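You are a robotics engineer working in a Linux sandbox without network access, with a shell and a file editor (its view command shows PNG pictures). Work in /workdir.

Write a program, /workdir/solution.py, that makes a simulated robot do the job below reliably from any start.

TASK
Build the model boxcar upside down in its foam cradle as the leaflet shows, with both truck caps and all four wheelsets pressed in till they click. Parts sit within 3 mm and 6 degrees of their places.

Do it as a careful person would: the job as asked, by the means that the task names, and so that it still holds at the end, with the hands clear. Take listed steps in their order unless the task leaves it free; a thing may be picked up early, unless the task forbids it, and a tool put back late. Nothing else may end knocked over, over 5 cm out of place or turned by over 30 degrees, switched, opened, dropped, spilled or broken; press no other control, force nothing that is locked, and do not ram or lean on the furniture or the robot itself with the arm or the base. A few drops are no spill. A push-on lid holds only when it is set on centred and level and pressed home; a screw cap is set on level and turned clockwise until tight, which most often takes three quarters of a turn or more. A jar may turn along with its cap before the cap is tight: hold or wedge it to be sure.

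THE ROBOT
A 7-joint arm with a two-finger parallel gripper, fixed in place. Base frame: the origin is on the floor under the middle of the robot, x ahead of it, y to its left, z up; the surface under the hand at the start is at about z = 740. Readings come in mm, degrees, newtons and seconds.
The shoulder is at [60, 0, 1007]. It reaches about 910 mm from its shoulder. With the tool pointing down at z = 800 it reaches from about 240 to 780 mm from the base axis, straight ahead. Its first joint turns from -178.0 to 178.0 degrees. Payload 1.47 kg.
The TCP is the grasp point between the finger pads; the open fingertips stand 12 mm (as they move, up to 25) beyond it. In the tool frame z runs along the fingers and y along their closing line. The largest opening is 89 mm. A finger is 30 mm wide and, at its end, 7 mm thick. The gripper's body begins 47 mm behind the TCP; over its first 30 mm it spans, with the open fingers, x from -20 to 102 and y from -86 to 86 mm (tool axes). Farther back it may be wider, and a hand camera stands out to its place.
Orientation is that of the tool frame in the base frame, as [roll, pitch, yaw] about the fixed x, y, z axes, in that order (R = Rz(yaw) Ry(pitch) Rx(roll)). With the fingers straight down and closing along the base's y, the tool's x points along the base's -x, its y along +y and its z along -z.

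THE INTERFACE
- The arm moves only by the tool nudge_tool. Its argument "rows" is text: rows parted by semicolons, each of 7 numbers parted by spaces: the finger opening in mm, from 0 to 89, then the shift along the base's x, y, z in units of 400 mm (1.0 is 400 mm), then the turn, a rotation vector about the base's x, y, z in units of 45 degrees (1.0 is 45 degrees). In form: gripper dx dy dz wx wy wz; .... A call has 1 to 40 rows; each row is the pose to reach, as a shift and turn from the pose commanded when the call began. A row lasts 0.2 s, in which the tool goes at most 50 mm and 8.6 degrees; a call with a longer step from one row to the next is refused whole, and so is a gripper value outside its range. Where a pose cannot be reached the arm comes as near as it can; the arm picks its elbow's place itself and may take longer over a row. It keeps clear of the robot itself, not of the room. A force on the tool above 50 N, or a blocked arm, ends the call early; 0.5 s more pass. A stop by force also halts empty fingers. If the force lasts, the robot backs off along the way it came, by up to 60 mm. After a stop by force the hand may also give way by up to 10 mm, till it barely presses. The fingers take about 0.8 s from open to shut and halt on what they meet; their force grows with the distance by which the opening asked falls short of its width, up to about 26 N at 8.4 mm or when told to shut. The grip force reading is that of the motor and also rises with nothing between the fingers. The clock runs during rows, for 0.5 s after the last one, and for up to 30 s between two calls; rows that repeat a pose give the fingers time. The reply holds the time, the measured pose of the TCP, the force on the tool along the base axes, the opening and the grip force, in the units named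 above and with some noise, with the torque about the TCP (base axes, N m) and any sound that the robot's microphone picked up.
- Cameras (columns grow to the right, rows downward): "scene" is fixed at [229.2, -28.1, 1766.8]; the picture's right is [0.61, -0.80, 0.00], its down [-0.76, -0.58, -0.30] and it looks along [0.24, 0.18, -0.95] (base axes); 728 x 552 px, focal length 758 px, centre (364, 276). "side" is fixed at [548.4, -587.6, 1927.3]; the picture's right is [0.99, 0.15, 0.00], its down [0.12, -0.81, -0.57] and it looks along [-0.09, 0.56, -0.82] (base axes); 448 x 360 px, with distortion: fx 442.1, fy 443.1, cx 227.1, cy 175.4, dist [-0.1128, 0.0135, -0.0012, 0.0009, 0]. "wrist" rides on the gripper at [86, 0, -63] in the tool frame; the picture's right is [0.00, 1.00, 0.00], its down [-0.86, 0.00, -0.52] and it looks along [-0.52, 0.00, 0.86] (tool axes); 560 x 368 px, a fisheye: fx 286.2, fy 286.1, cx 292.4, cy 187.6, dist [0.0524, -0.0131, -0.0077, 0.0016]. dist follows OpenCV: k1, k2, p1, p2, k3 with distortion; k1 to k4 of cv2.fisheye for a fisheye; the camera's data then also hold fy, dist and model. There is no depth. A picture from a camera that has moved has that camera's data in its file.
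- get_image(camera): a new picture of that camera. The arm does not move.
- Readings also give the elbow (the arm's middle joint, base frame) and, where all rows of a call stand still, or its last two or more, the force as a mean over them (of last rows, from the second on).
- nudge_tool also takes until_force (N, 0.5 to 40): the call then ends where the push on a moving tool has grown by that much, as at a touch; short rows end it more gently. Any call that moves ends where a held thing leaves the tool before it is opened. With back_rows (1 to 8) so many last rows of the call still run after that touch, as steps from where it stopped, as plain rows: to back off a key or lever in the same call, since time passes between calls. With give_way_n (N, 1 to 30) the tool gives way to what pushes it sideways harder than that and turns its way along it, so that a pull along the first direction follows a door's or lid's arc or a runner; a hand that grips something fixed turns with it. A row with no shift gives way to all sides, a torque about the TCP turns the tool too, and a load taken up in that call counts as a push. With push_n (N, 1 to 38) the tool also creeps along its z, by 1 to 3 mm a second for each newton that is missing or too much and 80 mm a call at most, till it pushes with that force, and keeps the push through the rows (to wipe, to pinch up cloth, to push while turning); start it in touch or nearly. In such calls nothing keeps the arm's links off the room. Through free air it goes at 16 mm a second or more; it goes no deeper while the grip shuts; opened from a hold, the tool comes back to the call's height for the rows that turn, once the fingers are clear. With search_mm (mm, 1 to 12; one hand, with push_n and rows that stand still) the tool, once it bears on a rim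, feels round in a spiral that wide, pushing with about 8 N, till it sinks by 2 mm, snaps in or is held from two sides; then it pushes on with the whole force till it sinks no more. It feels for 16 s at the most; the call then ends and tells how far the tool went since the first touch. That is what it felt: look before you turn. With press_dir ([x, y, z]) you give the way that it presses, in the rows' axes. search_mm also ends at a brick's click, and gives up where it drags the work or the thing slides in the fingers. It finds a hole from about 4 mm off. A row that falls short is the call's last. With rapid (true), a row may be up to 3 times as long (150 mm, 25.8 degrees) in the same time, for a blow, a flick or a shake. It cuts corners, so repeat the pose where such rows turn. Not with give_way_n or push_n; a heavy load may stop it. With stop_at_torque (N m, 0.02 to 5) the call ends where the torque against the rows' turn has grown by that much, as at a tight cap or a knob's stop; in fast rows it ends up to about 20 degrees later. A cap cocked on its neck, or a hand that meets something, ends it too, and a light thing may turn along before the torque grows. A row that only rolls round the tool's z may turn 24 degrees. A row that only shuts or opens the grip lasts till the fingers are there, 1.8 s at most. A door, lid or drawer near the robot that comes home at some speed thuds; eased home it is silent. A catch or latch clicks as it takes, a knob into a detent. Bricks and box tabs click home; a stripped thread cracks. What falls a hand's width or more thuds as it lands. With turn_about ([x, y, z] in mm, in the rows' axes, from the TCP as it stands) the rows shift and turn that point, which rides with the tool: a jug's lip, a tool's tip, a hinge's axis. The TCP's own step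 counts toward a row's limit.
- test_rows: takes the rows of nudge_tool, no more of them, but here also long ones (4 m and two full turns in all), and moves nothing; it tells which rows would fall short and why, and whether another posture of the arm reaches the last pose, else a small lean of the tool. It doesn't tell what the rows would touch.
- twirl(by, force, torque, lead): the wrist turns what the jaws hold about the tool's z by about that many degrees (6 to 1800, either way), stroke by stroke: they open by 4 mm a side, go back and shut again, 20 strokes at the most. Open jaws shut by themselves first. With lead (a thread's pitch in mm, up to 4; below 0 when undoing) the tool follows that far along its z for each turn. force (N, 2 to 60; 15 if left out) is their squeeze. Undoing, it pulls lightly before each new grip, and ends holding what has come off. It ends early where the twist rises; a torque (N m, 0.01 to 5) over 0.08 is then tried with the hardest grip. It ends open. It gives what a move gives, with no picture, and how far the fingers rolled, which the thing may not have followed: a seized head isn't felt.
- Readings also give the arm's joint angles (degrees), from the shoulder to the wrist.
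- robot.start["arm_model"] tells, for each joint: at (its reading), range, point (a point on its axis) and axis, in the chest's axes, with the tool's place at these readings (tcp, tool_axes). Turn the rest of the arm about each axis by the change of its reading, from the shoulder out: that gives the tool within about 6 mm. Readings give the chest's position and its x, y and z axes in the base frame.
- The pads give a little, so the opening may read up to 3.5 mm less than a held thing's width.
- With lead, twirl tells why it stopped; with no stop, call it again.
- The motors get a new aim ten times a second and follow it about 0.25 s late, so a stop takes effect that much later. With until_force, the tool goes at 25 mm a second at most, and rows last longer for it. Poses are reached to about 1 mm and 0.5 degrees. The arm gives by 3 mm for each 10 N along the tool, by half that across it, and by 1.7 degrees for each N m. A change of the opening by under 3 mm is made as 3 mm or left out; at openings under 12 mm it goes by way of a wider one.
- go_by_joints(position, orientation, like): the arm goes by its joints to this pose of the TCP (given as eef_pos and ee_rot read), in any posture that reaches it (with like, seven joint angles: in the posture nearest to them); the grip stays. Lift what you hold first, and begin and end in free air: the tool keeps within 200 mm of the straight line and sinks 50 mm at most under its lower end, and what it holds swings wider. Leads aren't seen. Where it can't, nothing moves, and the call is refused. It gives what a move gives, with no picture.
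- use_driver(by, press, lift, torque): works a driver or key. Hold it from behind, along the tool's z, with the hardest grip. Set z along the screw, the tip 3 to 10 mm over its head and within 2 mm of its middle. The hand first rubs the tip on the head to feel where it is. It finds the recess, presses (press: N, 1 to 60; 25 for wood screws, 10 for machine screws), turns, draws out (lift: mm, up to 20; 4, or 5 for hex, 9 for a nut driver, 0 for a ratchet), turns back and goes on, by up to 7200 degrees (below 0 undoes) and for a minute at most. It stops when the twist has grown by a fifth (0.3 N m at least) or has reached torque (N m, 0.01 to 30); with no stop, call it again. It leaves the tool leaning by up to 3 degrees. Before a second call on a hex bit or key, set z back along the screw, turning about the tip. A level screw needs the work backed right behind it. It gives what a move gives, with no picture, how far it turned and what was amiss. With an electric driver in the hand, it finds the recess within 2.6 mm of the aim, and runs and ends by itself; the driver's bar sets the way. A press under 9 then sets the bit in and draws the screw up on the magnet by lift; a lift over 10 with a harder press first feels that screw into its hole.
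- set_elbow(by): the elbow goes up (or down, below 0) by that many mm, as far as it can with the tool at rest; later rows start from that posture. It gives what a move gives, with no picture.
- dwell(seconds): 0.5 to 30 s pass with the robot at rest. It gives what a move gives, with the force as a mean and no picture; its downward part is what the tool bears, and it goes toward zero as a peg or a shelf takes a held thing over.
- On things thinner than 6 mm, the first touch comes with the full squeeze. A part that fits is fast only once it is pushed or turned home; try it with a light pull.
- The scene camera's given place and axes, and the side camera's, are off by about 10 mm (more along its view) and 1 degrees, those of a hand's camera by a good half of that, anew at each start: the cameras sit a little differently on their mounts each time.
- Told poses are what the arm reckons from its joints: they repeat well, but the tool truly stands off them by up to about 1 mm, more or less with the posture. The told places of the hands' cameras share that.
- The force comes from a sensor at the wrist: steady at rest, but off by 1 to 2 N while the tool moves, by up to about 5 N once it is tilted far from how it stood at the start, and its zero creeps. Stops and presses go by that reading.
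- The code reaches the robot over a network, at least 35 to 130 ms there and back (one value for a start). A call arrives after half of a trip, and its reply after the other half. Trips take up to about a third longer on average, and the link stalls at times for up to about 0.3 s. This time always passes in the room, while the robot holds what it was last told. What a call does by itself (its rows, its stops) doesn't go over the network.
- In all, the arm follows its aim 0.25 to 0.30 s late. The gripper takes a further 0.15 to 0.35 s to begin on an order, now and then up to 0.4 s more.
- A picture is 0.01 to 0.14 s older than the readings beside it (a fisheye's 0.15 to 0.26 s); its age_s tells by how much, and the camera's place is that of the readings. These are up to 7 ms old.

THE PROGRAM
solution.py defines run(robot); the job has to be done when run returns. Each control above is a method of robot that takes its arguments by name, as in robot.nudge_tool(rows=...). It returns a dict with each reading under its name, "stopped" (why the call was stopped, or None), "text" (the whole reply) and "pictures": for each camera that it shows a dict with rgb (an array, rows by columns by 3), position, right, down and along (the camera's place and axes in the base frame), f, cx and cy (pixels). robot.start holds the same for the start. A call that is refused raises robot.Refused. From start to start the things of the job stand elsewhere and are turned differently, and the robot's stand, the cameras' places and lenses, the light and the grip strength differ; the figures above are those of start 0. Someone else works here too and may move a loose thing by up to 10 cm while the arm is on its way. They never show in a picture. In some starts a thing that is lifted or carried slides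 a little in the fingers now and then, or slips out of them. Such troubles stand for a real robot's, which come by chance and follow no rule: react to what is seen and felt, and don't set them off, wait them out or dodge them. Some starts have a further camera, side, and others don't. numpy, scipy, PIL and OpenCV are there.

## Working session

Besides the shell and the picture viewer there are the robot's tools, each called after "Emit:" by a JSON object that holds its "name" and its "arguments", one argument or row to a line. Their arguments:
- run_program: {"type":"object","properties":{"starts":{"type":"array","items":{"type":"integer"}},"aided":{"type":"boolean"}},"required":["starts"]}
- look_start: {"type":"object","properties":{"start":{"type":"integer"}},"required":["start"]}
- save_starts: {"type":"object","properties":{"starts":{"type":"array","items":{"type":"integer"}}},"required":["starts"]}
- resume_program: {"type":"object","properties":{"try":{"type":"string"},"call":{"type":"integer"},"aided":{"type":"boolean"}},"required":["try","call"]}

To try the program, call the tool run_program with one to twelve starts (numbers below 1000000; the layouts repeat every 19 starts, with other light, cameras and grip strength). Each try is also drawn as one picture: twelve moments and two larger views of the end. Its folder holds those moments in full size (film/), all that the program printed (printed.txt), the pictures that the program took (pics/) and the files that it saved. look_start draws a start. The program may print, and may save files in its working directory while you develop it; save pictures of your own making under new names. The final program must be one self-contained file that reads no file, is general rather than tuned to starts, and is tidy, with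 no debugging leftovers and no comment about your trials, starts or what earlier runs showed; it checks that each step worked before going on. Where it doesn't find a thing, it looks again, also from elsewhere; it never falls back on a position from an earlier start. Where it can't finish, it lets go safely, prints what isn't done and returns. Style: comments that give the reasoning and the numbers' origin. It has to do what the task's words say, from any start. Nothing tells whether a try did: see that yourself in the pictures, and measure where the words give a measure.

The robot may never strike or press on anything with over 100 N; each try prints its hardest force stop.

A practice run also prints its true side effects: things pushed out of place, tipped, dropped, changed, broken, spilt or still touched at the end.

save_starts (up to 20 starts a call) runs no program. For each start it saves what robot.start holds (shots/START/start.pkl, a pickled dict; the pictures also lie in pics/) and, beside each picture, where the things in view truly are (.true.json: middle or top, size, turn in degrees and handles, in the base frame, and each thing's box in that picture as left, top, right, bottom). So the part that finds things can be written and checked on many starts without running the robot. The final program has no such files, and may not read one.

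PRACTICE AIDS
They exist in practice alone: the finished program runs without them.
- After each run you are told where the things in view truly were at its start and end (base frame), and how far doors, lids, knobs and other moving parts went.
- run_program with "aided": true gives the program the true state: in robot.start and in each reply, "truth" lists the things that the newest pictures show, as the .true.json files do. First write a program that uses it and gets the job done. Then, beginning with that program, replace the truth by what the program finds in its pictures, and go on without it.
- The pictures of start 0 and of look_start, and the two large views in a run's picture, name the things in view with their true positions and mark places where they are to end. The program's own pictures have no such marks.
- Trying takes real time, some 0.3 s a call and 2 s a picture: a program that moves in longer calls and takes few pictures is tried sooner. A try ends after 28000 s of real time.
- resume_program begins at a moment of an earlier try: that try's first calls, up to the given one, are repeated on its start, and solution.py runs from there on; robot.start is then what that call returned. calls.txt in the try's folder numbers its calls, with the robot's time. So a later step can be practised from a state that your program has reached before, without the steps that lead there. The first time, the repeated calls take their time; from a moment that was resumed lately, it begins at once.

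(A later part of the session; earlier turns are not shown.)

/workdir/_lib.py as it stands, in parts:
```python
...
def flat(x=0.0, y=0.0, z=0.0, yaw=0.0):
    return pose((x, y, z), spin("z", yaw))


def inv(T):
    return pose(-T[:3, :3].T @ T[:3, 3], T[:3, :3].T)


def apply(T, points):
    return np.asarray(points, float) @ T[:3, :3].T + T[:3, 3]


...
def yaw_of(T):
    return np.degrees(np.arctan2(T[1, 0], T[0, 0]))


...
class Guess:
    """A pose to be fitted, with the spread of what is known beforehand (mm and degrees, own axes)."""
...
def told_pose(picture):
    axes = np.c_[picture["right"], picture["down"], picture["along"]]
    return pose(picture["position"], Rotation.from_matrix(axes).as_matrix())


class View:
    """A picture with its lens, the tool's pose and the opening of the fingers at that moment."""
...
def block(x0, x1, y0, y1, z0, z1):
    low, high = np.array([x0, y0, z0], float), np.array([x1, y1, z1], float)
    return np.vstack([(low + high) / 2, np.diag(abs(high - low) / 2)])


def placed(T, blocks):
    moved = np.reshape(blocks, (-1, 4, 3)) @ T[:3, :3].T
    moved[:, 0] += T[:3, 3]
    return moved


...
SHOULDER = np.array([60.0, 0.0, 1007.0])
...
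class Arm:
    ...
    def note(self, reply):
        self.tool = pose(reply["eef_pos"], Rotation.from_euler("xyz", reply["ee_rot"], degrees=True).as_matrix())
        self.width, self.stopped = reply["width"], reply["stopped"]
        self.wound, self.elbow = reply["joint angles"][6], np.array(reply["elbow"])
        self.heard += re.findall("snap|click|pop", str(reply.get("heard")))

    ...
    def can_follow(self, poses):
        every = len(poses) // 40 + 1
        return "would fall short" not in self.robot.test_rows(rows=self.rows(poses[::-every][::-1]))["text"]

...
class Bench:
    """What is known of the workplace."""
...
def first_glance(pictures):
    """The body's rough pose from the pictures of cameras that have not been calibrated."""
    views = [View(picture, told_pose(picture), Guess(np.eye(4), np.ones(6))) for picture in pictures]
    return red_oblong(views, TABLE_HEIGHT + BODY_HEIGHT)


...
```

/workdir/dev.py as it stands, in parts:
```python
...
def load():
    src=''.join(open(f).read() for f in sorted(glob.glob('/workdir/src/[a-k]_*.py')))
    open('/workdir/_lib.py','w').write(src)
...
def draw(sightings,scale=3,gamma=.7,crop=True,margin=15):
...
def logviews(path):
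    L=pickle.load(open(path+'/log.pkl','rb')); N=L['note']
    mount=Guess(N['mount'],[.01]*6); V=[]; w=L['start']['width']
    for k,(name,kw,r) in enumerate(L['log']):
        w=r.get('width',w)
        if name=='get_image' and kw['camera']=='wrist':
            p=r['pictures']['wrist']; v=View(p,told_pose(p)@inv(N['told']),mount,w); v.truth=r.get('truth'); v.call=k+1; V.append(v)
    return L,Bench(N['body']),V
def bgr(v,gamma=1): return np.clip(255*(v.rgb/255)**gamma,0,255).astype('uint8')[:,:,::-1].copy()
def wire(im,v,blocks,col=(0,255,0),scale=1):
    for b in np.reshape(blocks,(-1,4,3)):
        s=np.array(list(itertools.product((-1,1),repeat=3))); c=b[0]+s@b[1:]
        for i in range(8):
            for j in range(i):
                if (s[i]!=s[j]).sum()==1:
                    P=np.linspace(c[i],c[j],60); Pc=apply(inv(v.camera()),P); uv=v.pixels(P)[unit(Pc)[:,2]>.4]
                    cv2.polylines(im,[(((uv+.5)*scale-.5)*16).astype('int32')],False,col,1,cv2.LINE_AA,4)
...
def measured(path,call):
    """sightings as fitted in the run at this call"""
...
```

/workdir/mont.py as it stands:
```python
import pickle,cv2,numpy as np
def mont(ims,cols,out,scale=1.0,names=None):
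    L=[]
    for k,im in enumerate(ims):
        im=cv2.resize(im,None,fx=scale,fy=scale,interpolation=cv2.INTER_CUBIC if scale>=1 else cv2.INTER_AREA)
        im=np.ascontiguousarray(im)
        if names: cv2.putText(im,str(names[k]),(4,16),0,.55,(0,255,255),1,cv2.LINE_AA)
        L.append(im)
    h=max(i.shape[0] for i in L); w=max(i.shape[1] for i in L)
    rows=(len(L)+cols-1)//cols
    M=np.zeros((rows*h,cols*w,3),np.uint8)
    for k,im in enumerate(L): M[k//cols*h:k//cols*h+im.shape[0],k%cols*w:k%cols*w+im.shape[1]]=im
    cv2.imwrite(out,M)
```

View /workdir/v/a.png

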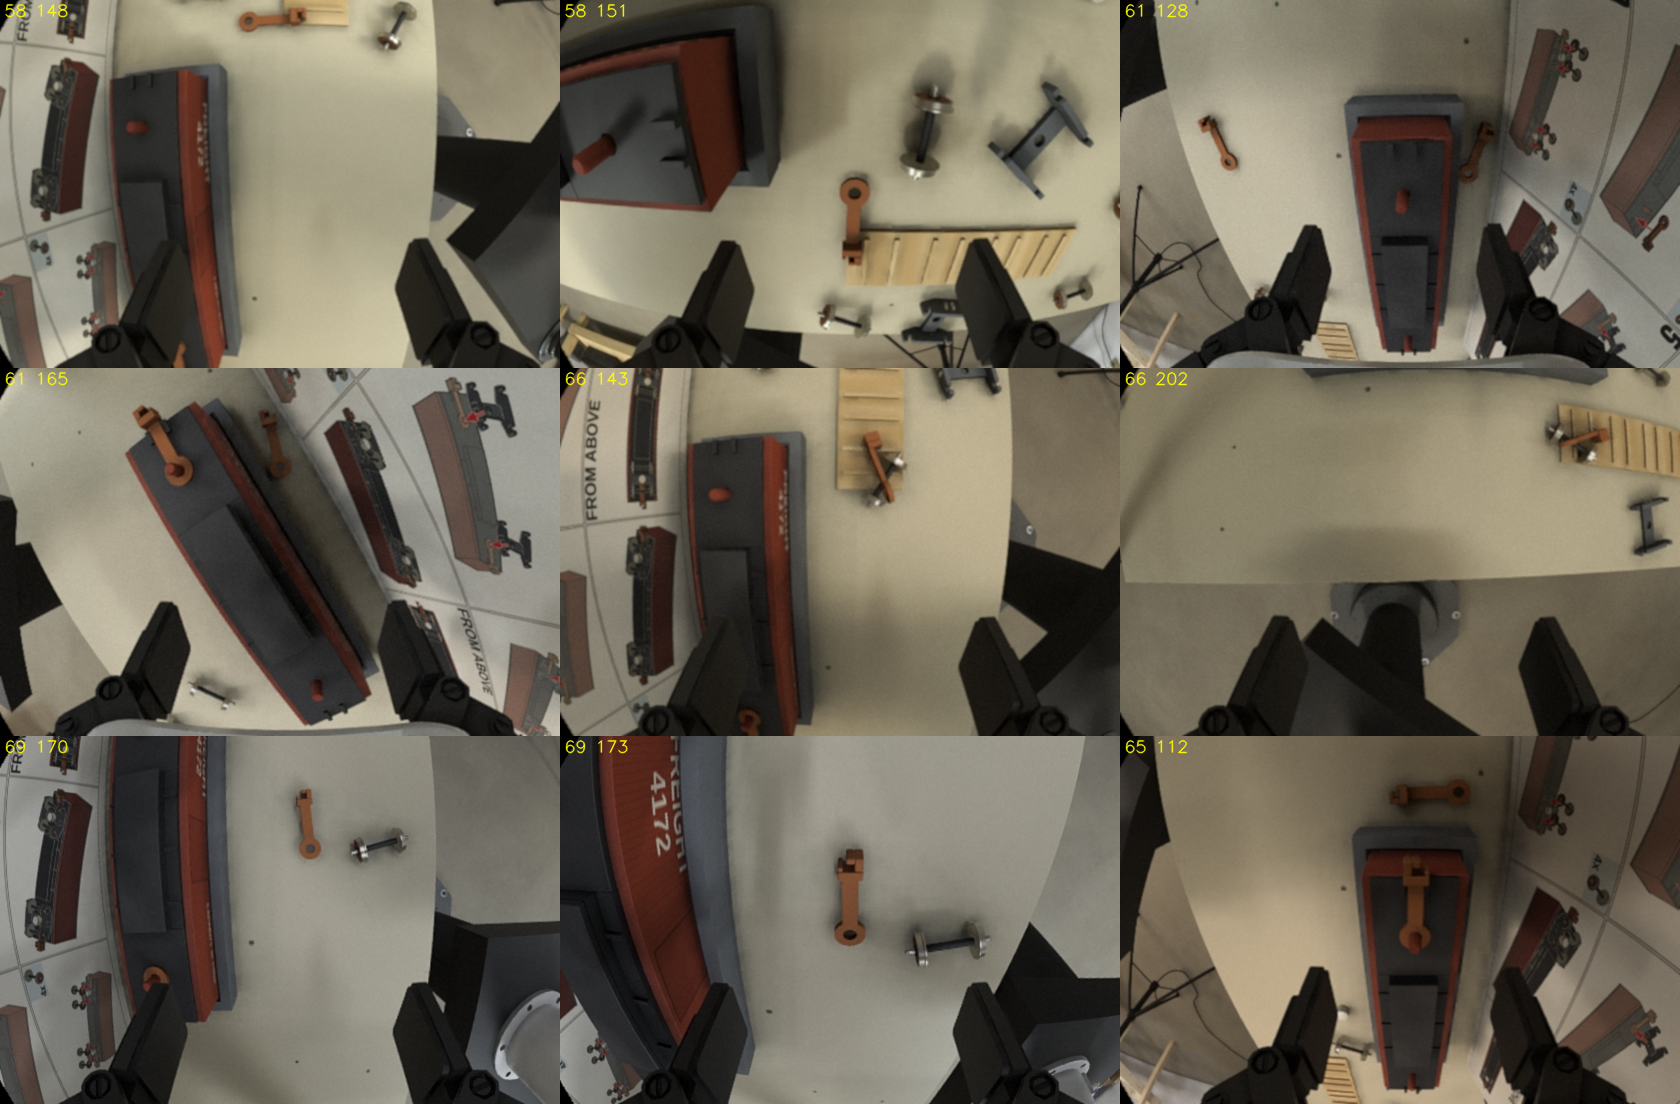

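```bash
cd /workdir && cat > v/slides.py <<'E'
import sys,re,glob,numpy as np
for f in sorted(sum((glob.glob(f'runs/{p}*/dev.txt') for p in sys.argv[1:]),[])):
    cur=None;out=[]
    for l in open(f):
        if ' approach ' in l: cur=[re.sub(r' moved.*','',l.strip()),[]]; out.append(cur)
        if ' measure ' in l and cur: cur[1].append([float(x) for x in re.findall(r'-?\d+\.?\d*',l.split('hand')[1])])
    for n,m in out:
        if m:
            m=np.array(m)
            if abs(m[:,0]).max()>2.2 or abs(m[:,2]).max()>1.3 or abs(m[:,4]).max()>1.5 or m[:,6].min()<.55:
                print(f[5:-8],n.replace('approach ',''),' '.join('(%.1f %.1f p%.1f a%.2f)'%(r[0],r[2],r[4],r[6]) for r in m[:4]))
E
python v/slides.py 012 015
```

```text
012_start38 42 steel weight w22 turn 0 tilt 0 slide 0 skew 0 (-3.4 -0.2 p-2.5 a0.83) (0.5 0.5 p0.1 a0.86) (-4.0 0.9 p0.3 a0.75) (0.4 0.4 p0.1 a0.86)
012_start40 37 steel weight w22 turn 180 tilt 0 slide 0 skew 0 (-3.1 0.8 p0.2 a0.84) (-3.1 0.8 p0.2 a0.87)
012_start53 38 steel weight w22 turn 0 tilt 0 slide 0 skew 0 (2.7 0.5 p-0.1 a0.89) (2.5 0.4 p-0.1 a0.90)
012_start53 61 underframe w30 turn 180 tilt 0 slide 0 skew 0 (6.7 -0.2 p0.2 a0.54) (6.8 -0.2 p0.2 a0.55) (5.6 -0.2 p0.3 a0.53) (6.5 -0.3 p0.4 a0.52)
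015_start58 54 steel weight w22 turn 0 tilt 0 slide 0 skew 0 (3.7 1.8 p-0.1 a0.84) (3.7 1.8 p-0.3 a0.85) (3.6 1.8 p-0.3 a0.85)
015_start58 331 wheelset w37.4 turn 0 tilt 0 slide 0 skew 0 (0.3 -0.6 p-0.0 a0.52) (-0.2 -1.3 p-0.0 a0.52)
015_start61 37 steel weight w22 turn 0 tilt 0 slide 0 skew 0 (4.3 0.3 p-0.1 a0.80) (4.3 0.5 p-0.2 a0.82) (4.2 0.3 p-0.1 a0.82) (4.2 0.3 p-0.2 a0.81)
015_start61 70 underframe w30 turn 180 tilt 0 slide 0 skew 0 (6.7 0.1 p-0.8 a0.69) (6.8 -0.0 p-0.8 a0.73) (6.5 0.3 p-0.7 a0.73) (6.5 0.2 p-0.7 a0.72)
015_start66 37 steel weight w22 turn 0 tilt 0 slide 0 skew 0 (4.0 1.6 p-0.3 a0.86) (3.9 1.5 p-0.4 a0.86) (4.0 1.6 p-0.4 a0.85) (4.0 1.5 p-0.4 a0.85)
015_start69 41 steel weight w22 turn 0 tilt 0 slide 0 skew 0 (-0.5 0.9 p0.2 a0.89) (-4.3 0.2 p-2.3 a0.83) (-4.3 0.2 p-2.3 a0.83) (-4.2 0.3 p-2.4 a0.84)
015_start69 401 wheelset w37.4 turn 180 tilt 0 slide 5 skew 0 (2.9 -0.2 p0.0 a0.80) (2.7 -0.1 p0.0 a0.74)
015_start70 37 steel weight w22 turn 0 tilt 0 slide 0 skew 0 (-0.1 1.0 p0.2 a0.89) (-3.5 0.4 p-2.5 a0.83) (-3.6 0.3 p-2.4 a0.83) (-3.5 0.4 p-2.6 a0.84)
015_start70 75 underframe w30 turn 0 tilt 0 slide 0 skew 0 (-0.2 0.3 p0.0 a0.78) (-0.1 0.6 p-0.1 a0.77) (-0.2 0.4 p0.0 a0.76) (-0.2 0.3 p0.0 a0.74)
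015_start71 55 steel weight w22 turn 0 tilt 0 slide 0 skew 0 (-3.8 0.1 p-2.4 a0.85) (-3.7 0.3 p-2.6 a0.85) (-3.8 0.1 p-2.4 a0.85) (-3.8 0.2 p-2.5 a0.87)
015_start71 86 underframe w30 turn 0 tilt 0 slide 0 skew 0 (-0.4 -3.1 p1.0 a0.64) (-0.5 -3.4 p1.1 a0.63) (5.7 0.4 p-1.0 a0.38) (0.2 -2.4 p0.1 a0.59)
015_start71 216 truck frame w48 turn 180 tilt 0 slide 0 skew 0 (-0.2 -1.4 p0.2 a0.76) (-0.1 -1.5 p0.0 a0.75) (-0.3 -1.3 p0.2 a0.77) (-0.2 -1.4 p0.2 a0.76)
015_start71 287 truck cap w14 turn 90 tilt 0 slide 0 skew 0 (1.3 0.1 p0.2 a0.56) (-4.8 0.1 p-0.1 a0.41) (-4.9 0.2 p0.1 a0.46) (-2.9 -0.1 p-0.1 a0.51)
015_start71 362 wheelset w37.4 turn 0 tilt 0 slide 0 skew 0 (0.3 -0.6 p-0.0 a0.69) (1.9 1.3 p-0.0 a0.63) (4.7 0.2 p0.0 a0.49) (1.0 0.5 p-0.0 a0.58)
```

```bash
cd /workdir && for f in runs/012*/dev.txt runs/015*/dev.txt; do echo "$f: $(grep -h -E ' sunk | search -?[0-9]' $f | awk '{v=$NF; if (v>1.9 || $2=="search") printf "%s %s %s|", $1,$3,v}')"; done; cat > v/a.py <<'E'
import sys,os; sys.path.insert(0,'/workdir')
from dev import *
ims=[];names=[]
for s,calls in [('015_start58',[62]),('015_start61',[45,79]),('015_start71',[64,94,298,374]),('012_start53',[69]),('015_start70',[49])]:
    L=pickle.load(open(f'runs/{s}/log.pkl','rb'))
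    for c in calls:
        c=min((f[0] for f in L['note']['fits'] if f[5]),key=lambda k:abs(k-c))
        S=measured(L,c); im=draw(S[-1:],3,crop=False)[3*110:3*330,3*180:3*400]; ims.append(im); names.append(f'{s} {c}')
mont(ims,3,'v/a.png',.8,names)
E
python v/a.py
```

```text
runs/012_start38/dev.txt: 
runs/012_start40/dev.txt: 
runs/012_start43/dev.txt: 
runs/012_start53/dev.txt: 81 underframe 18.56|94 underframe 18.84|95 18.64 18.64|109 underframe 18.9|110 18.9 18.9|124 underframe 18.81|125 18.81 18.81|
runs/015_start58/dev.txt: 165 coupler 13.2|172 coupler 14.47|173 -0.33 -0.33|
runs/015_start60/dev.txt: 
runs/015_start61/dev.txt: 90 underframe 19.39|104 underframe 19.15|105 -0.05 -0.05|
runs/015_start63/dev.txt: 
runs/015_start64/dev.txt: 
runs/015_start65/dev.txt: 
runs/015_start66/dev.txt: 
runs/015_start67/dev.txt: 226 truck 6.87|
runs/015_start68/dev.txt: 
runs/015_start69/dev.txt: 57 steel 7.38|64 steel 7.6|65 -0.9 -0.9|190 coupler 14.64|197 coupler 14.67|198 -0.73 -0.73|
runs/015_start70/dev.txt: 57 steel 8.2|64 steel 8.06|65 -0.64 -0.64|96 underframe 18.49|321 truck 6.7|328 truck 6.7|329 0.3 0.3|
runs/015_start71/dev.txt: 68 steel 7.93|75 steel 7.71|76 -0.79 -0.79|107 underframe 19.61|117 underframe 2.69|118 1.29 1.29|230 truck 10.78|303 truck 4.08|
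```

View /workdir/v/a.png

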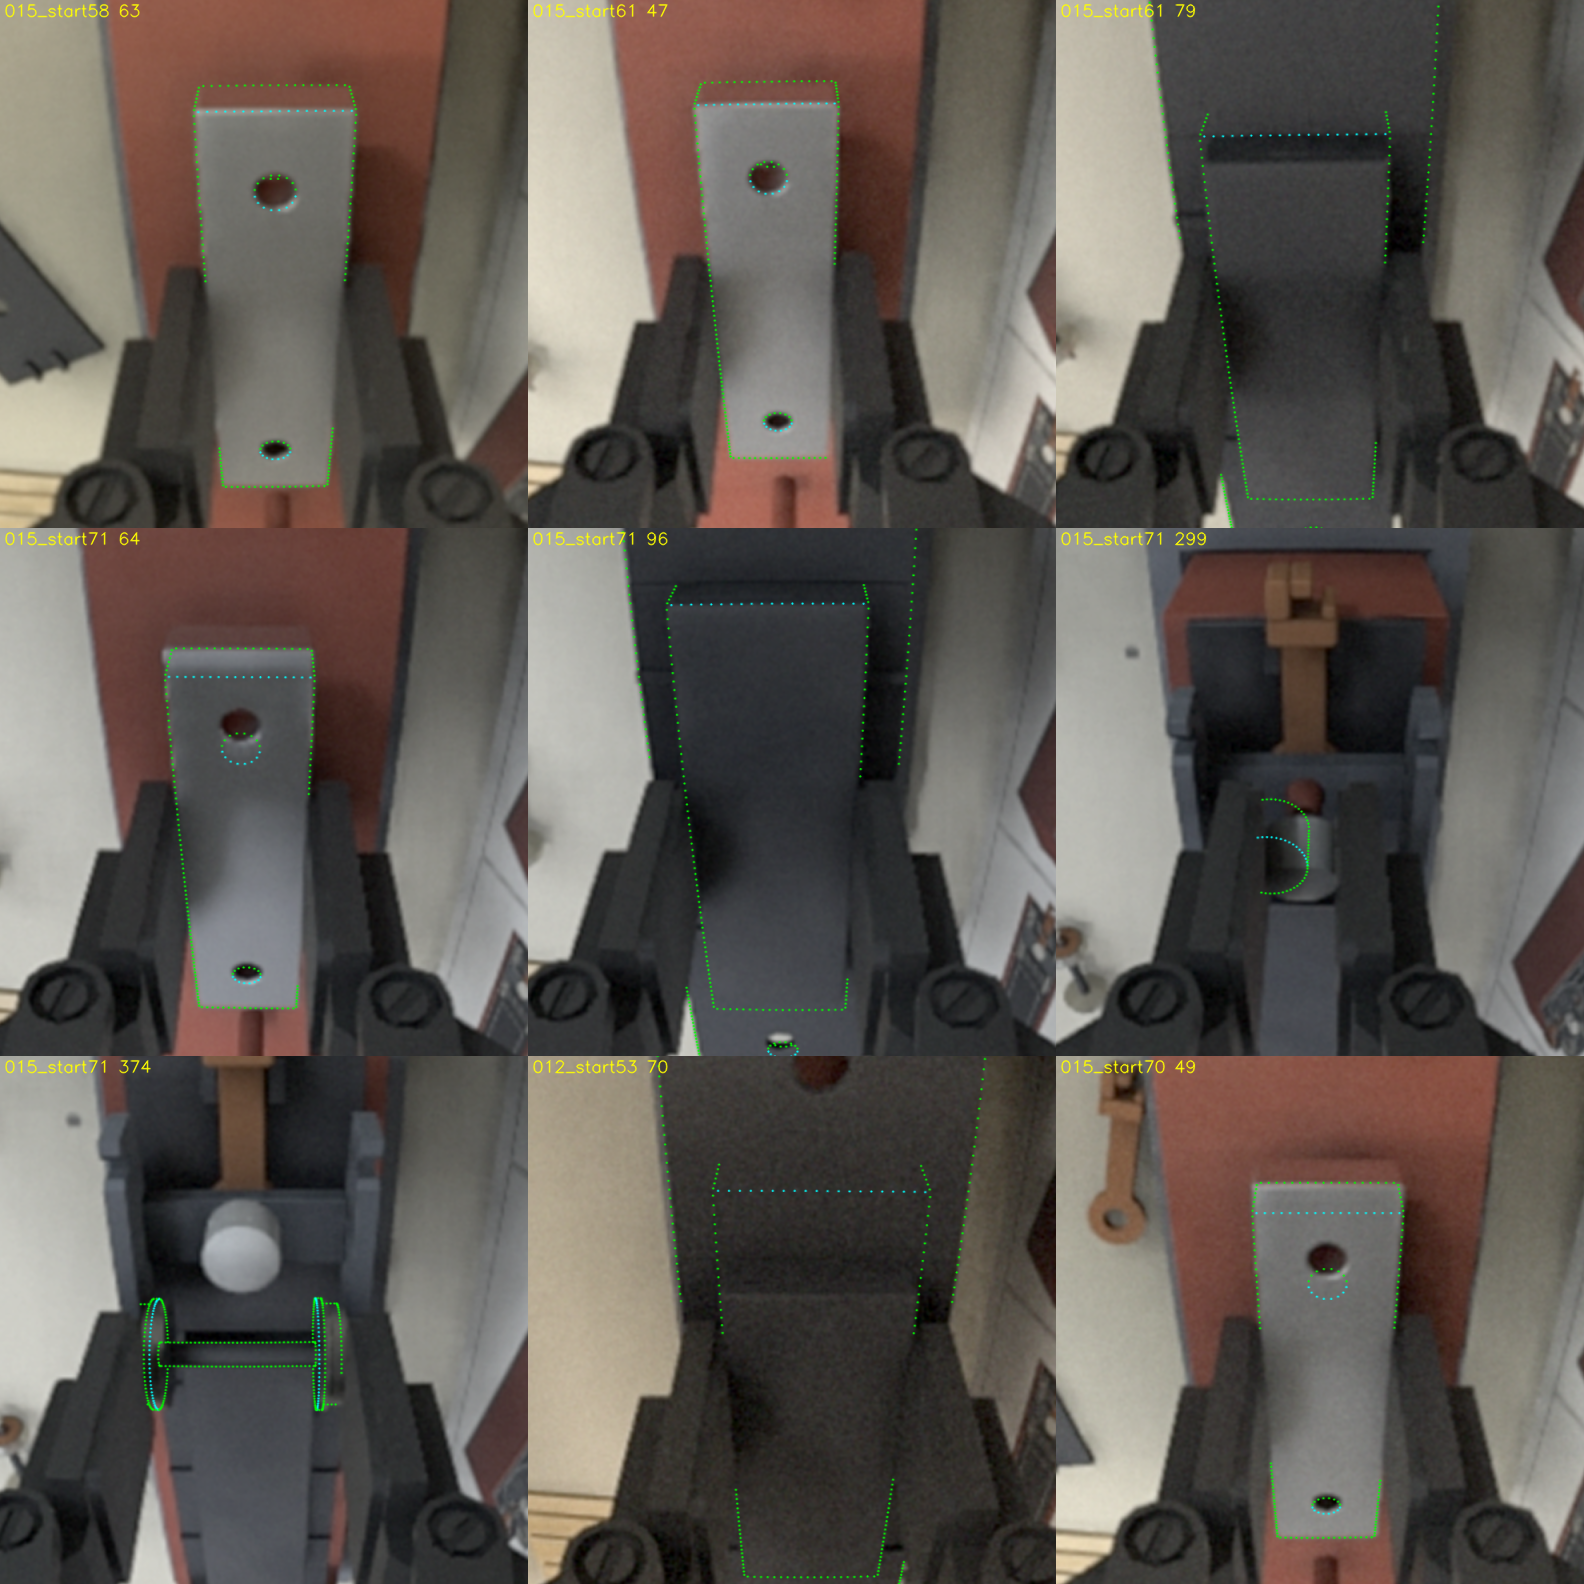

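```bash
cd /workdir && cat > v/a.py <<'E'
import sys,os; sys.path.insert(0,'/workdir')
from dev import *
L=pickle.load(open('runs/015_start64/log.pkl','rb')); s=L['start']
print(s['eef_pos'],s['ee_rot'],s['joint angles'],list(s['pictures']))
T,sc=first_glance(s['pictures'].values()); print(T[:3,3],yaw_of(T),sc)
for k,(n,kw,r) in enumerate(L['log'][:5]): print(k+1,n,str(kw)[:60],r['text'][:330].replace('\n',' '))
print([n[:4] for n,_,_ in L['log']])
L=pickle.load(open('runs/015_start60/log.pkl','rb'))
for k in (55,56,57,58,59,60): 
    n,kw,r=L['log'][k-1]; print(k,n,r.get('eef_pos'),r.get('ee_rot'),r.get('joint angles'),r.get('elbow'),r['text'][:100] if n=='test_rows' else r['stopped'])
print(open('runs/015_start60/dev.txt').read()[200:])
L=pickle.load(open('runs/015_start63/log.pkl','rb'))
for k in (130,131,132): 
    n,kw,r=L['log'][k-1]; print(k,n,r.get('eef_pos'),r['text'][:200] if n=='test_rows' else r['stopped'])
mont([cv2.imread(f) for f in ['runs/015_start64/film/'+sorted(os.listdir('runs/015_start64/film'))[0]]+['runs/015_start60/film/'+f for f in sorted(os.listdir('runs/015_start60/film'))[8:11]]],2,'v/a.png')
E
python v/a.py
```

```text
[153.9, 475.6, 1115.1] [-179.9, 0.0, -179.9] [78.6, 2.3, 0.2, 89.9, 0.0, 87.9, -101.2] ['scene', 'wrist', 'side']
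[536. 156. 804.] -45.00000000000001 1.2495456
1 test_rows {'rows': '88.800000 0.040339 -0.056369 0.000000 -0.000000 -0 every row is in reach
2 nudge_tool {'rows': '88.800000 0.020169 -0.028184 0.000000 -0.000000 -0 time_s: 1.9 eef_pos: [172.4, 450.0, 1114.0] ee_rot: [-179.8, 0.0, 180.0] contact_force: [-0.4, 0.1, 0.1] wrist_torque: [-0.02, -0.06, 0.0] width: 88.8 gripper_force: 0.0 joint angles: [76.9, -2.0, -0.9, 95.0, 0.0, 87.2, -104.0] elbow: [69.9, 41.2, 1302.1] joints allow a turn about the tool's z of: [280.0, -70.0] the wrist leant 
3 test_rows {'rows': '88.800000 0.039600 -0.055415 0.000000 0.000000 0.0 every row is in reach
4 nudge_tool {'rows': '88.800000 0.019800 -0.027707 0.000000 0.000000 0.0 time_s: 4.0 eef_pos: [176.2, 459.1, 1113.0] ee_rot: [-179.7, 0.0, -179.4] contact_force: [-0.1, -0.3, 0.1] wrist_torque: [0.05, -0.02, -0.01] width: 88.8 gripper_force: 0.0 joint angles: [76.5, 0.1, -0.7, 92.7, 0.0, 87.4, -104.8] elbow: [72.9, 50.8, 1300.1] joints allow a turn about the tool's z of: [280.0, -70.0] the wrist lean
5 test_rows {'rows': '88.800000 0.038412 -0.058259 0.000000 0.000000 -0. every row is in reach
['test', 'nudg', 'test', 'nudg', 'test', 'nudg', 'test', 'nudg', 'test', 'nudg', 'test', 'nudg', 'test', 'nudg', 'test', 'nudg', 'test', 'nudg', 'test', 'nudg', 'test', 'nudg', 'test', 'nudg', 'test', 'nudg', 'test', 'nudg', 'test', 'nudg', 'test', 'nudg', 'test', 'nudg', 'test', 'nudg', 'test', 'nudg', 'test', 'nudg']
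55 nudge_tool [394.2, 522.3, 797.2] [179.9, -12.1, 43.0] [47.8, 73.0, 45.8, 37.8, 129.1, -69.6, -146.9] [228.0, 241.0, 1058.0] None
56 test_rows None None None None every row is in reach
57 nudge_tool [314.3, 450.1, 811.9] [179.7, -12.6, 12.7] [47.5, 44.6, 31.7, 86.2, 138.8, -54.3, -97.8] [200.0, 194.0, 1183.9] stopped in row 19: the arm was blocked; the commanded pose is now the measured one
58 test_rows None None None None every row is in reach
59 nudge_tool [370.5, 509.7, 776.6] [-179.9, -11.7, 72.8] [36.9, 68.2, 53.0, 59.2, 127.1, -61.5, -169.2] [262.0, 204.2, 1085.9] stopped in row 14: the held thing left the tool; the commanded pose is now the measured one
60 test_rows None None None None every row is in reach
'coupler', 0.75), ('truck c', 0.8), ('truck c', 0.77)] True
37 approach steel weight w22 turn 0 tilt 43 slide 5 skew -30 moved [-0.26 -0.6  -0.66 -0.    0.   -0.07] agree 0.92 True
40 down True -2.51
42 shut 22.4 22
43 LOST steel weight [-251.55   76.33   58.56]
47 search steel weight [-255.   76.] 1
50 approach steel weight w22 turn 0 tilt 12 slide 0 skew 0 moved [-0.25 -0.7  -0.56 -0.    0.   -0.11] agree 0.93 True
53 down False 0.3
54 shut 22.1 22
59 LOST steel weight [-257.14   32.88   37.06]
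63 search steel weight [-255.   31.] 1

130 nudge_tool [367.9, 324.5, 851.8] stopped in row 2: the held thing left the tool; the commanded pose is now the measured one
131 test_rows None every row is in reach
132 nudge_tool [366.8, 325.8, 868.3] stopped in row 1: the held thing left the tool; the commanded pose is now the measured one
```

View /workdir/v/a.png

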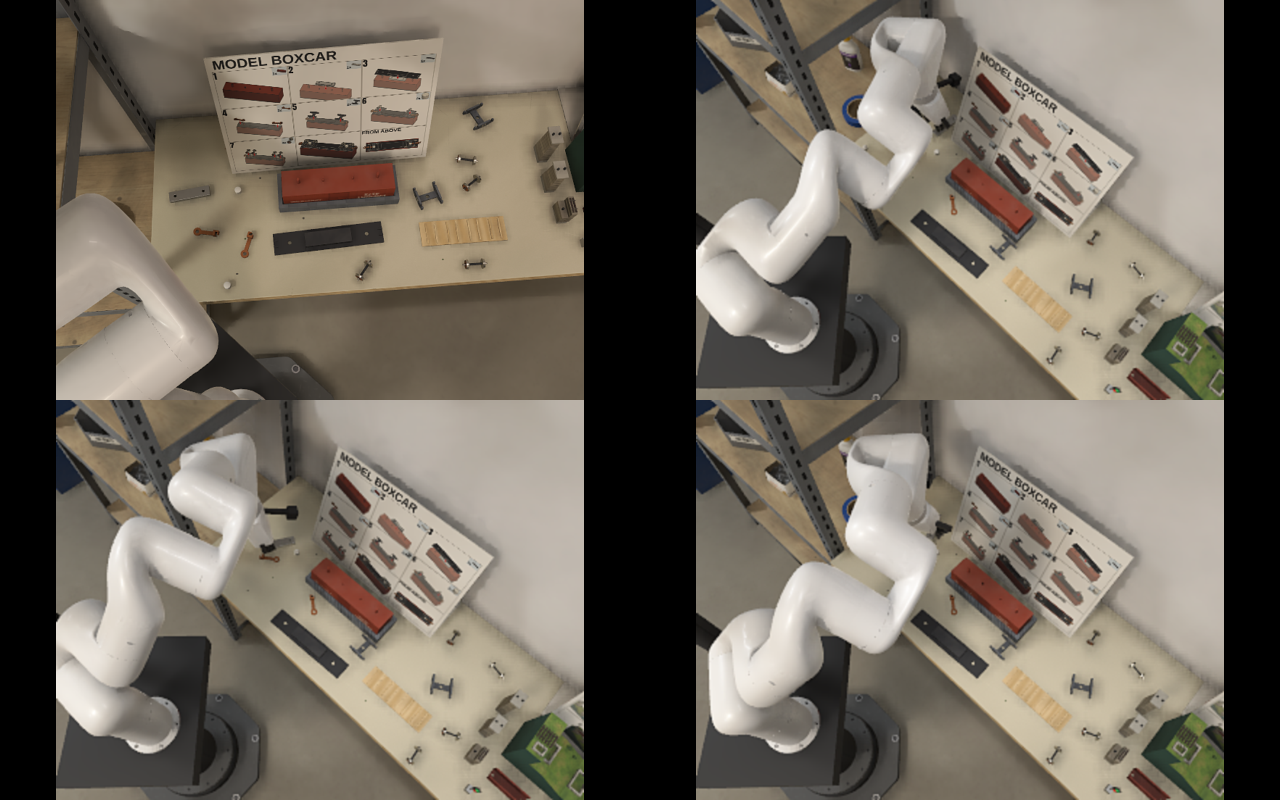

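```bash
cd /workdir && cat > v/a.py <<'E'
import sys,os; sys.path.insert(0,'/workdir')
from dev import *
L=pickle.load(open('runs/015_start64/log.pkl','rb')); s=L['start']
for k in (1,3,5): print(L['log'][k][2]['text'][260:], len(L['log'][k][1]['rows'].split(';')), L['log'][k][2]['stopped'])
print(L['log'][1][1]['rows'][:400])
print(s['arm_model'])
L=pickle.load(open('runs/015_start60/log.pkl','rb'))
for k in range(33,80): 
    n,kw,r=L['log'][k-1]
    if n not in('test_rows','get_image'): print(k,n[:5],np.round(r['eef_pos']),np.round(r['ee_rot']),np.round(r['joint angles']),r['text'].split('of: ')[-1][14:130].replace('\n',' '))
import glob,collections
C=collections.Counter()
for f in glob.glob('runs/01[25]*/log.pkl'):
    L=pickle.load(open(f,'rb'))
    for n,kw,r in L['log']:
        for l in r['text'].split('\n'):
            C[re.sub(r'-?\d+\.?\d*','N',l)[:110]]+=1
for k,v in C.items():
    if ': [' not in k: print(v,k)
E
python v/a.py
```

```text
ts allow a turn about the tool's z of: [280.0, -70.0]
the wrist leant on something, up to 16 N
chest position: [-0.1, 0.1, 1007.1]
chest axes: [[1.0, 0.0, 0.0], [0.0, 1.0, -0.0002], [0.0, 0.0002, 1.0]]
stops so far: 1
stopped in row 4: the arm was blocked; the commanded pose is now the measured one 36 stopped in row 4: the arm was blocked; the commanded pose is now the measured one
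ints allow a turn about the tool's z of: [280.0, -70.0]
the wrist leant on something, up to 54 N
chest position: [-0.1, -0.1, 1007.1]
chest axes: [[1.0, 0.0, 0.0], [0.0, 1.0, 0.0], [0.0, 0.0, 1.0]]
hardest press of base, trunk or arm so far: 54 N
stops so far: 2
stopped in row 3: the arm was blocked (hand on something outside); the commanded pose is now the measured one 36 stopped in row 3: the arm was blocked (hand on something outside); the commanded pose is now the measured one
ts allow a turn about the tool's z of: [280.0, -60.0]
the wrist leant on something, up to 14 N
chest position: [-0.1, -0.0, 1007.1]
chest axes: [[1.0, 0.0, 0.0], [0.0, 1.0, -0.0001], [0.0, 0.0001, 1.0]]
hardest press of base, trunk or arm so far: 54 N
stops so far: 3
stopped in row 3: the arm was blocked; the commanded pose is now the measured one 36 stopped in row 3: the arm was blocked; the commanded pose is now the measured one
88.800000 0.020169 -0.028184 0.000000 -0.000000 -0.000000 -0.000000; 88.800000 0.040339 -0.056369 0.000000 -0.000000 -0.000000 -0.000000; 88.800000 0.060508 -0.084553 0.000000 -0.000000 -0.000000 -0.000000; 88.800000 0.080677 -0.112737 0.000000 -0.000000 -0.000000 -0.000000; 88.800000 0.100847 -0.140922 0.000000 -0.000000 -0.000000 -0.000000; 88.800000 0.121016 -0.169106 0.000000 -0.000000 -0.0000
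{'at': [78.6, 2.27, 0.23, 89.92, -0.04, 87.91, -101.21], 'range': [[-175.0, 175.0], [-116.0, 118.0], [-175.0, 175.0], [-3.0, 181.0], [-175.0, 175.0], [-95.0, 178.0], [-175.0, 175.0]], 'point': [[60.0, 0.0, 0.0], [60.0, 0.0, 0.0], [62.3, 11.3, 292.8], [72.4, 62.8, 290.7], [139.3, 401.5, 355.1], [139.3, 401.5, 355.1], [154.1, 475.9, 257.9]], 'axis': [[0.0, 0.0, 1.0], [-0.9803, 0.1976, 0.0], [0.0078, 0.0387, 0.9992], [-0.9811, 0.1938, 0.0002], [0.1936, 0.9803, -0.0382], [-0.9811, 0.1937, -0.0005], [0.0001, -0.0017, -1.0]], 'slides': [False, False, False, False, False, False, False], 'tcp': [154.1, 475.6, 108.1], 'tool_axes': [[-1.0, -0.0007, -0.0001], [-0.0007, 1.0, -0.0017], [0.0001, -0.0017, -1.0]]}
33 nudge [776.  92. 919.] [-180.  -20.   46.] [ 23.  48. -33.  66.  43.  62. -61.] ] chest position: [0.1, -0.1, 1007.0] chest axes: [[1.0, 0.0, 0.0], [0.0, 1.0, 0.0], [0.0, 0.0, 1.0]]
36 nudge [382. 517. 802.] [-180.  -43.   41.] [ 57.  37.  18. 117.  63. -31. -45.] ] chest position: [0.1, -0.1, 1007.0] chest axes: [[1.0, 0.0, 0.0], [0.0, 1.0, 0.0], [0.0, 0.0, 1.0]]
38 nudge [382. 517. 802.] [-180.  -43.   41.] [ 57.  37.  18. 117.  63. -31. -44.] ] chest position: [0.1, -0.1, 1007.0] chest axes: [[1.0, 0.0, 0.0], [0.0, 1.0, 0.0], [0.0, 0.0, 1.0]]
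39 nudge [394. 525. 787.] [-180.  -43.   41.] [ 57.  41.  17. 114.  62. -31. -44.] ] chest position: [0.1, -0.1, 1007.0] chest axes: [[1.0, 0.0, 0.0], [0.0, 1.0, 0.0], [0.0, 0.0, 1.0]]
40 nudge [408. 538. 767.] [-180.  -43.   41.] [ 58.  46.  15. 108.  61. -30. -45.] ] chest position: [0.1, -0.1, 1007.0] chest axes: [[1.0, 0.0, 0.0], [0.0, 1.0, 0.0], [0.0, 0.0, 1.0]] stopped in row
41 nudge [405. 537. 768.] [-180.  -43.   41.] [ 57.  45.  16. 109.  61. -30. -45.] ] chest position: [0.1, -0.1, 1007.0] chest axes: [[1.0, 0.0, 0.0], [0.0, 1.0, 0.0], [0.0, 0.0, 1.0]]
42 nudge [405. 538. 770.] [-180.  -43.   41.] [ 57.  45.  16. 109.  61. -30. -45.] ] chest position: [0.1, -0.1, 1007.0] chest axes: [[1.0, 0.0, 0.0], [0.0, 1.0, 0.0], [0.0, 0.0, 1.0]]
43 nudge [405. 537. 798.] [-180.  -43.   41.] [ 61.  40.  12. 109.  69. -27. -51.] ] chest position: [0.1, -0.1, 1007.0] chest axes: [[1.0, 0.0, 0.0], [0.0, 1.0, 0.0], [0.0, 0.0, 1.0]] stopped in row
45 nudge [360. 495. 879.] [-180.  -20.   42.] [  40.   44.   42.   78.  134.  -55. -130.]  chest position: [0.1, -0.1, 1007.0] chest axes: [[1.0, 0.0, 0.0], [0.0, 1.0, 0.0], [0.0, 0.0, 1.0]]
46 nudge [360. 495. 879.] [-180.  -20.   42.] [  40.   44.   42.   78.  134.  -55. -130.]  chest position: [0.1, -0.1, 1007.0] chest axes: [[1.0, 0.0, 0.0], [0.0, 1.0, 0.0], [0.0, 0.0, 1.0]]
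49 nudge [387. 517. 811.] [180. -12.  43.] [  46.   68.   44.   47.  131.  -67. -144.]  chest position: [0.1, -0.1, 1007.0] chest axes: [[1.0, 0.0, 0.0], [0.0, 1.0, 0.0], [0.0, 0.0, 1.0]]
51 nudge [387. 517. 811.] [180. -12.  43.] [  46.   68.   44.   47.  131.  -67. -144.]  chest position: [0.1, -0.1, 1007.0] chest axes: [[1.0, 0.0, 0.0], [0.0, 1.0, 0.0], [0.0, 0.0, 1.0]]
52 nudge [390. 518. 792.] [180. -12.  43.] [  46.   70.   44.   46.  130.  -66. -144.]  chest position: [0.1, -0.1, 1007.0] chest axes: [[1.0, 0.0, 0.0], [0.0, 1.0, 0.0], [0.0, 0.0, 1.0]]
53 nudge [395. 522. 767.] [180. -12.  43.] [  48.   74.   44.   40.  129.  -66. -146.]  chest position: [0.1, -0.1, 1007.0] chest axes: [[1.0, 0.0, 0.0], [0.0, 1.0, 0.0], [0.0, 0.0, 1.0]]
54 nudge [394. 522. 768.] [180. -12.  43.] [  48.   74.   44.   40.  129.  -66. -146.]  chest position: [0.1, -0.1, 1007.0] chest axes: [[1.0, 0.0, 0.0], [0.0, 1.0, 0.0], [0.0, 0.0, 1.0]]
55 nudge [394. 522. 797.] [180. -12.  43.] [  48.   73.   46.   38.  129.  -70. -147.]  chest position: [0.1, -0.1, 1007.0] chest axes: [[1.0, 0.0, 0.0], [0.0, 1.0, 0.0], [0.0, 0.0, 1.0]]
57 nudge [314. 450. 812.] [180. -13.  13.] [ 48.  45.  32.  86. 139. -54. -98.]  the forearm leant on something, up to 44 N chest position: [0.2, -0.4, 1007.0] chest axes: [[1.0, 0.0, -0.0001], [0
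59 nudge [370. 510. 777.] [-180.  -12.   73.] [  37.   68.   53.   59.  127.  -62. -169.]  the forearm leant on something, up to 13 N chest position: [0.1, -0.1, 1007.0] chest axes: [[1.0, 0.0, 0.0], [0.0, 
61 nudge [357. 447. 879.] [-180.  -20.   73.] [  15.   43.   62.   93.  133.  -50. -163.]  chest position: [0.1, -0.1, 1007.0] chest axes: [[1.0, 0.0, 0.0], [0.0, 1.0, 0.0], [0.0, 0.0, 1.0]] stops so far: 1
62 nudge [357. 447. 879.] [-180.  -20.   73.] [  15.   43.   62.   93.  133.  -50. -163.]  chest position: [0.1, -0.1, 1007.0] chest axes: [[1.0, 0.0, 0.0], [0.0, 1.0, 0.0], [0.0, 0.0, 1.0]] stops so far: 1
64 set_e [357. 447. 878.] [-180.  -20.   73.] [  22.   37.   48.   91.  149.  -45. -174.] eef_pos: [356.8, 446.6, 878.5] ee_rot: [-179.8, -20.0, 72.6] contact_force: [-0.1, -0.4, -0.1] wrist_torque: [0.07, 
68 set_e [357. 446. 879.] [-180.  -20.   73.] [  22.   37.   48.   91.  149.  -45. -174.] eef_pos: [357.1, 446.5, 878.6] ee_rot: [-179.8, -20.0, 72.6] contact_force: [0.1, -0.5, 0.0] wrist_torque: [0.07, 0.
72 set_e [357. 446. 879.] [-180.  -20.   73.] [  22.   37.   48.   91.  149.  -45. -174.] eef_pos: [357.1, 446.5, 878.6] ee_rot: [-179.8, -20.0, 72.6] contact_force: [0.1, -0.5, 0.0] wrist_torque: [0.08, 0.
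76 set_e [357. 446. 879.] [-180.  -20.   73.] [  22.   37.   48.   91.  149.  -45. -174.] eef_pos: [357.1, 446.5, 878.6] ee_rot: [-179.8, -20.0, 72.6] contact_force: [0.1, -0.4, 0.1] wrist_torque: [0.06, 0.
3343 time_s: N
3343 width: N
3343 gripper_force: N
34 out of reach, approached as far as the arm can: row N
719 every row is in reach
837 taken
250 stopped in row N: the force on the tool changed by as much as was asked; the commanded pose now lies on the ro
10 stopped in row N: the held thing left the tool; the commanded pose is now the measured one
7 stopped in row N: it sank and bears again, or is held from two sides; the commanded pose is now the measured o
41 heard: snap
20 the wrist leant on something, up to N N
28 stops so far: N
3 stopped in row N: the arm was blocked; the commanded pose is now the measured one
19 hardest press of base, trunk or arm so far: N N
18 stopped in row N: the arm was blocked (hand on something outside); the commanded pose is now the measured one
2 the forearm leant on something, up to N N
3 would fall short: row N, N, N (row N: joint N at its end (N is at the shoulder); short by N mm and N degrees; 
4 would fall short: row N, N, N, N, N (row N: joint N at its end (N is at the shoulder); short by N mm and N deg
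3 would fall short: row N, N, N, N, N, N (row N: joint N at its end (N is at the shoulder); short by N mm and N 
1 would fall short: row N, N, N, N, N, N, N (row N: joint N at its end (N is at the shoulder); short by N mm and
1 would fall short: row N, N, N, N, N, N, N, N, N (row N: joint N at its end (N is at the shoulder); short by N 
```

```bash
cd /workdir && cat lay.py; ls shots | tr '\n' ' '; cat > v/a.py <<'E'
import sys,os,glob; sys.path.insert(0,'/workdir')
from dev import *
rows=[]
for f in glob.glob('shots/*/start.pkl')+glob.glob('runs/01[25]*/log.pkl'):
    s=pickle.load(open(f,'rb')); s=s.get('start',s); n=int(re.findall(r'\d+',f)[-1])
    T,sc=first_glance(s['pictures'].values()); b=Bench(T)
    q=lambda p:apply(inv(b.frame),p).round().astype(int)
    rows.append((n%19,n,q(s['eef_pos']),q(SHOULDER),round(yaw_of(b.frame)),round(float(sc),2),np.round(s['joint angles']).astype(int)))
for r in sorted(rows,key=lambda r:r[:2]): print(*r)
E
python v/a.py
```

```text
from dev import *
import json,time,os
def layouts():
    out={}
    for f in sorted(glob.glob('shots/*/start.pkl'),key=lambda f:int(f.split('/')[1])):
        s=int(f.split('/')[1])
        J=[json.load(open(x)) for x in glob.glob(f[:-9]+'pics/*.true.json')]
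        T={}
        for j in J:
            for t in (j['things'] if isinstance(j,dict) else j): T[(t['name'],tuple(t['centre']))]=t
        T=list(T.values())
        body=[t for t in T if t['name']=='boxcar body']
        if not body: continue
        body=body[0]
        b=Bench(flat(*body['centre'][:2],804,body['yaw'])); b.things=true_things(T)
        lf=[t for t in T if 'leaflet' in t['name']]
        if lf: c=apply(inv(b.frame),lf[0]['centre']); b.leaflet=b.frame@flat(c[0],c[1]-68,0,wrap(lf[0]['yaw']-yaw_of(b.frame),180)); b.lf=lf[0]
        out[s]=b
    return out
if __name__=='__main__':
  for s,b in layouts().items():
    for t in b.things:
        if ranked_grasps(t,b): continue
        obs=b.blocks(without=[t]); best=[]
        for g in grasps_of(t.kind):
            best.append((room_for(g.tool(t.T),g.grip.opening,obs),g))
        r,g=max(best,key=lambda x:x[0]); tool=g.tool(t.T)
        H=hand_blocks(tool,g.grip.opening)
        C=np.array([[clearance(H[i:i+1],obs[j:j+1])-(6 if i>7 else 0) for j in range(len(obs))] for i in range(len(H))])
        i,j=np.unravel_index(C.argmin(),C.shape)
        L=inv(b.frame)@b.leaflet if b.leaflet is not None else np.eye(4)
        print(s,t.kind.name,apply(inv(b.frame),t.middle())[:2].round(),round(wrap(yaw_of(t.T)-yaw_of(b.frame))),'r',round(norm((t.middle()-SHOULDER)[:2])),'room %.1f'%r,'w',g.grip.width,'turn',g.turn,'tilt',g.tilt,'hand',i,'obst',j,'leaf',L[:2,3].round(),round(yaw_of(L),1))
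0 1 10 11 12 13 14 15 16 17 18 2 3 4 5 6 7 8 9 0 0 [-229   21  338] [-144 -444  267] -45 1.54 [  54   -1    2  100    0   81 -125]
0 38 [ 128 -249  351] [-170 -424  267] -45 1.84 [-97 -54  48 118  38 102 126]
1 1 [ -2 -25 372] [  37 -484  267] -45 1.79 [  49   -3    1   96    0   86 -130]
1 58 [-280 -334  268] [  76 -482  267] -50 1.65 [106 -18   1 128   0  69 -73]
2 2 [-197  -35  300] [-130 -447  267] -45 1.66 [  54  -12    1  118    0   74 -126]
2 40 [-49 -39 333] [-122 -444  267] -45 2.13 [  46  -13  -10  113   -2   80 -143]
3 3 [ 157 -283  325] [-124 -537  267] -45 1.48 [  77  -45  -54  118  -36   92 -149]
3 60 [ 111 -270  369] [-110 -518  267] -45 1.6 [  85  -55  -45  116  -37  105 -136]
4 4 [  64 -139  273] [-124 -496  267] -50 1.29 [  55  -18  -38  124  -12   71 -158]
4 61 [-184  -65  270] [-201 -476  267] -40 1.69 [  47  -12    1  123    0   69 -132]
5 5 [  73 -145  312] [  84 -476  267] -90 1.93 [  72  -50  -46  127  -34   92 -143]
5 43 [222 -87 286] [  84 -468  267] -90 1.61 [-45 -15  22 122   6  72 155]
6 6 [-293  -65  331] [ -35 -440  267] -50 1.73 [  74   -5    0  105    0   80 -106]
6 63 [  74 -117  310] [ -27 -437  267] -50 1.25 [  66  -35  -33  129  -18   82 -139]
7 7 [ -5 -80 310] [-212 -427  267] -45 1.31 [  55  -18  -35  118  -11   77 -156]
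7 64 [-496  -44  375] [-226 -447  267] -45 1.25 [  79    2    0   90    0   88 -101]
8 8 [-237 -106  376] [-160 -432  267] -40 1.52 [  62  -27    0  118    0   89 -117]
8 65 [ 149 -191  273] [-124 -441  267] -45 1.89 [  77  -52  -57  127  -41   88 -145]
9 9 [-221  -75  292] [ -65 -501  267] -45 1.86 [  62   -5    3  112    0   73 -115]
9 66 [-339 -283  268] [ -28 -494  267] -50 1.63 [ 94 -20   1 130   0  70 -85]
10 10 [-180 -164  292] [-171 -624  267] -40 1.78 [  50   -4    1  110    0   73 -129]
10 67 [-284 -228  343] [-133 -636  267] -45 1.69 [  65   -8    0  107    0   81 -115]
11 11 [ -95 -232  309] [-221 -543  267] -45 1.67 [  66  -35  -33  129  -18   82 -139]
11 68 [-139 -139  353] [-209 -543  267] -45 1.75 [  44  -13   -8  110   -2   83 -143]
12 12 [-140  -38  348] [-208 -364  267] -90 2.13 [-33 -29  16 123   8  85 160]
12 69 [-241   46  289] [-216 -364  267] -90 1.85 [  86  -40  -63  118  -35   84 -146]
13 13 [ 63 -31 275] [ -17 -490  267] -40 1.24 [  40   -2    0  112    0   71 -140]
13 70 [-185 -175  343] [  82 -487  267] -50 1.64 [ 80 -13   0 112   0  82 -99]
14 14 [  59 -332  341] [-226 -492  267] -45 1.76 [-104  -65   46  121   43  108  116]
14 71 [-245   -6  357] [-260 -468  267] -40 1.85 [  47   -3    1   99    0   84 -132]
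15 15 [152 -45 305] [ 136 -458  267] -95 1.36 [  79  -43  -62  115  -38   89 -154]
15 53 [-282 -213  359] [  67 -468  267] -85 1.72 [  58   -9    1  105    0   84 -121]
16 16 [-111  -54  315] [-177 -510  267] -50 1.58 [  32   -4    0  107    0   77 -148]
17 17 [-248    1  305] [-217 -432  267] -40 1.64 [  53   -9    1  114    0   75 -126]
18 18 [-318 -270  313] [ -51 -549  267] -45 1.06 [ 88 -18   0 121   0  77 -91]
```

```bash
cd /workdir && cat > v/a.py <<'E'
import sys,os,glob; sys.path.insert(0,'/workdir')
from dev import *
ims=[];names=[]
def shelf():
    B=[block(u-1,u+1,v-1,v+1,-740,1000) for u,v in ((-420,-200),(-420,200))]
    B+=[block(-1300,-420,-200,200,z-1,z+1) for z in (-140,360,860)]
    return np.array(B)
for s in (64,58,66,63):
    L=pickle.load(open(f'runs/015_start{s}/log.pkl','rb')); st=L['start']
    body=L['note'].get('body',flat(530,163,804,-45)); b=Bench(body)
    for cam in ('scene','side') if s==64 else ('scene',):
        p=st['pictures'][cam]; v=View(p,told_pose(p),Guess(np.eye(4),np.ones(6))); im=bgr(v)
        wire(im,v,placed(b.frame,shelf())); ims.append(im); names.append(f'{s} {cam}')
L,b,V=logviews('runs/015_start63'); v=V[3]; im=bgr(v); wire(im,v,placed(b.frame,shelf())); ims.append(im); names.append('w')
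mont(ims,3,'v/a.png',.9,names)
E
python v/a.py
```

```text
(no output)
```

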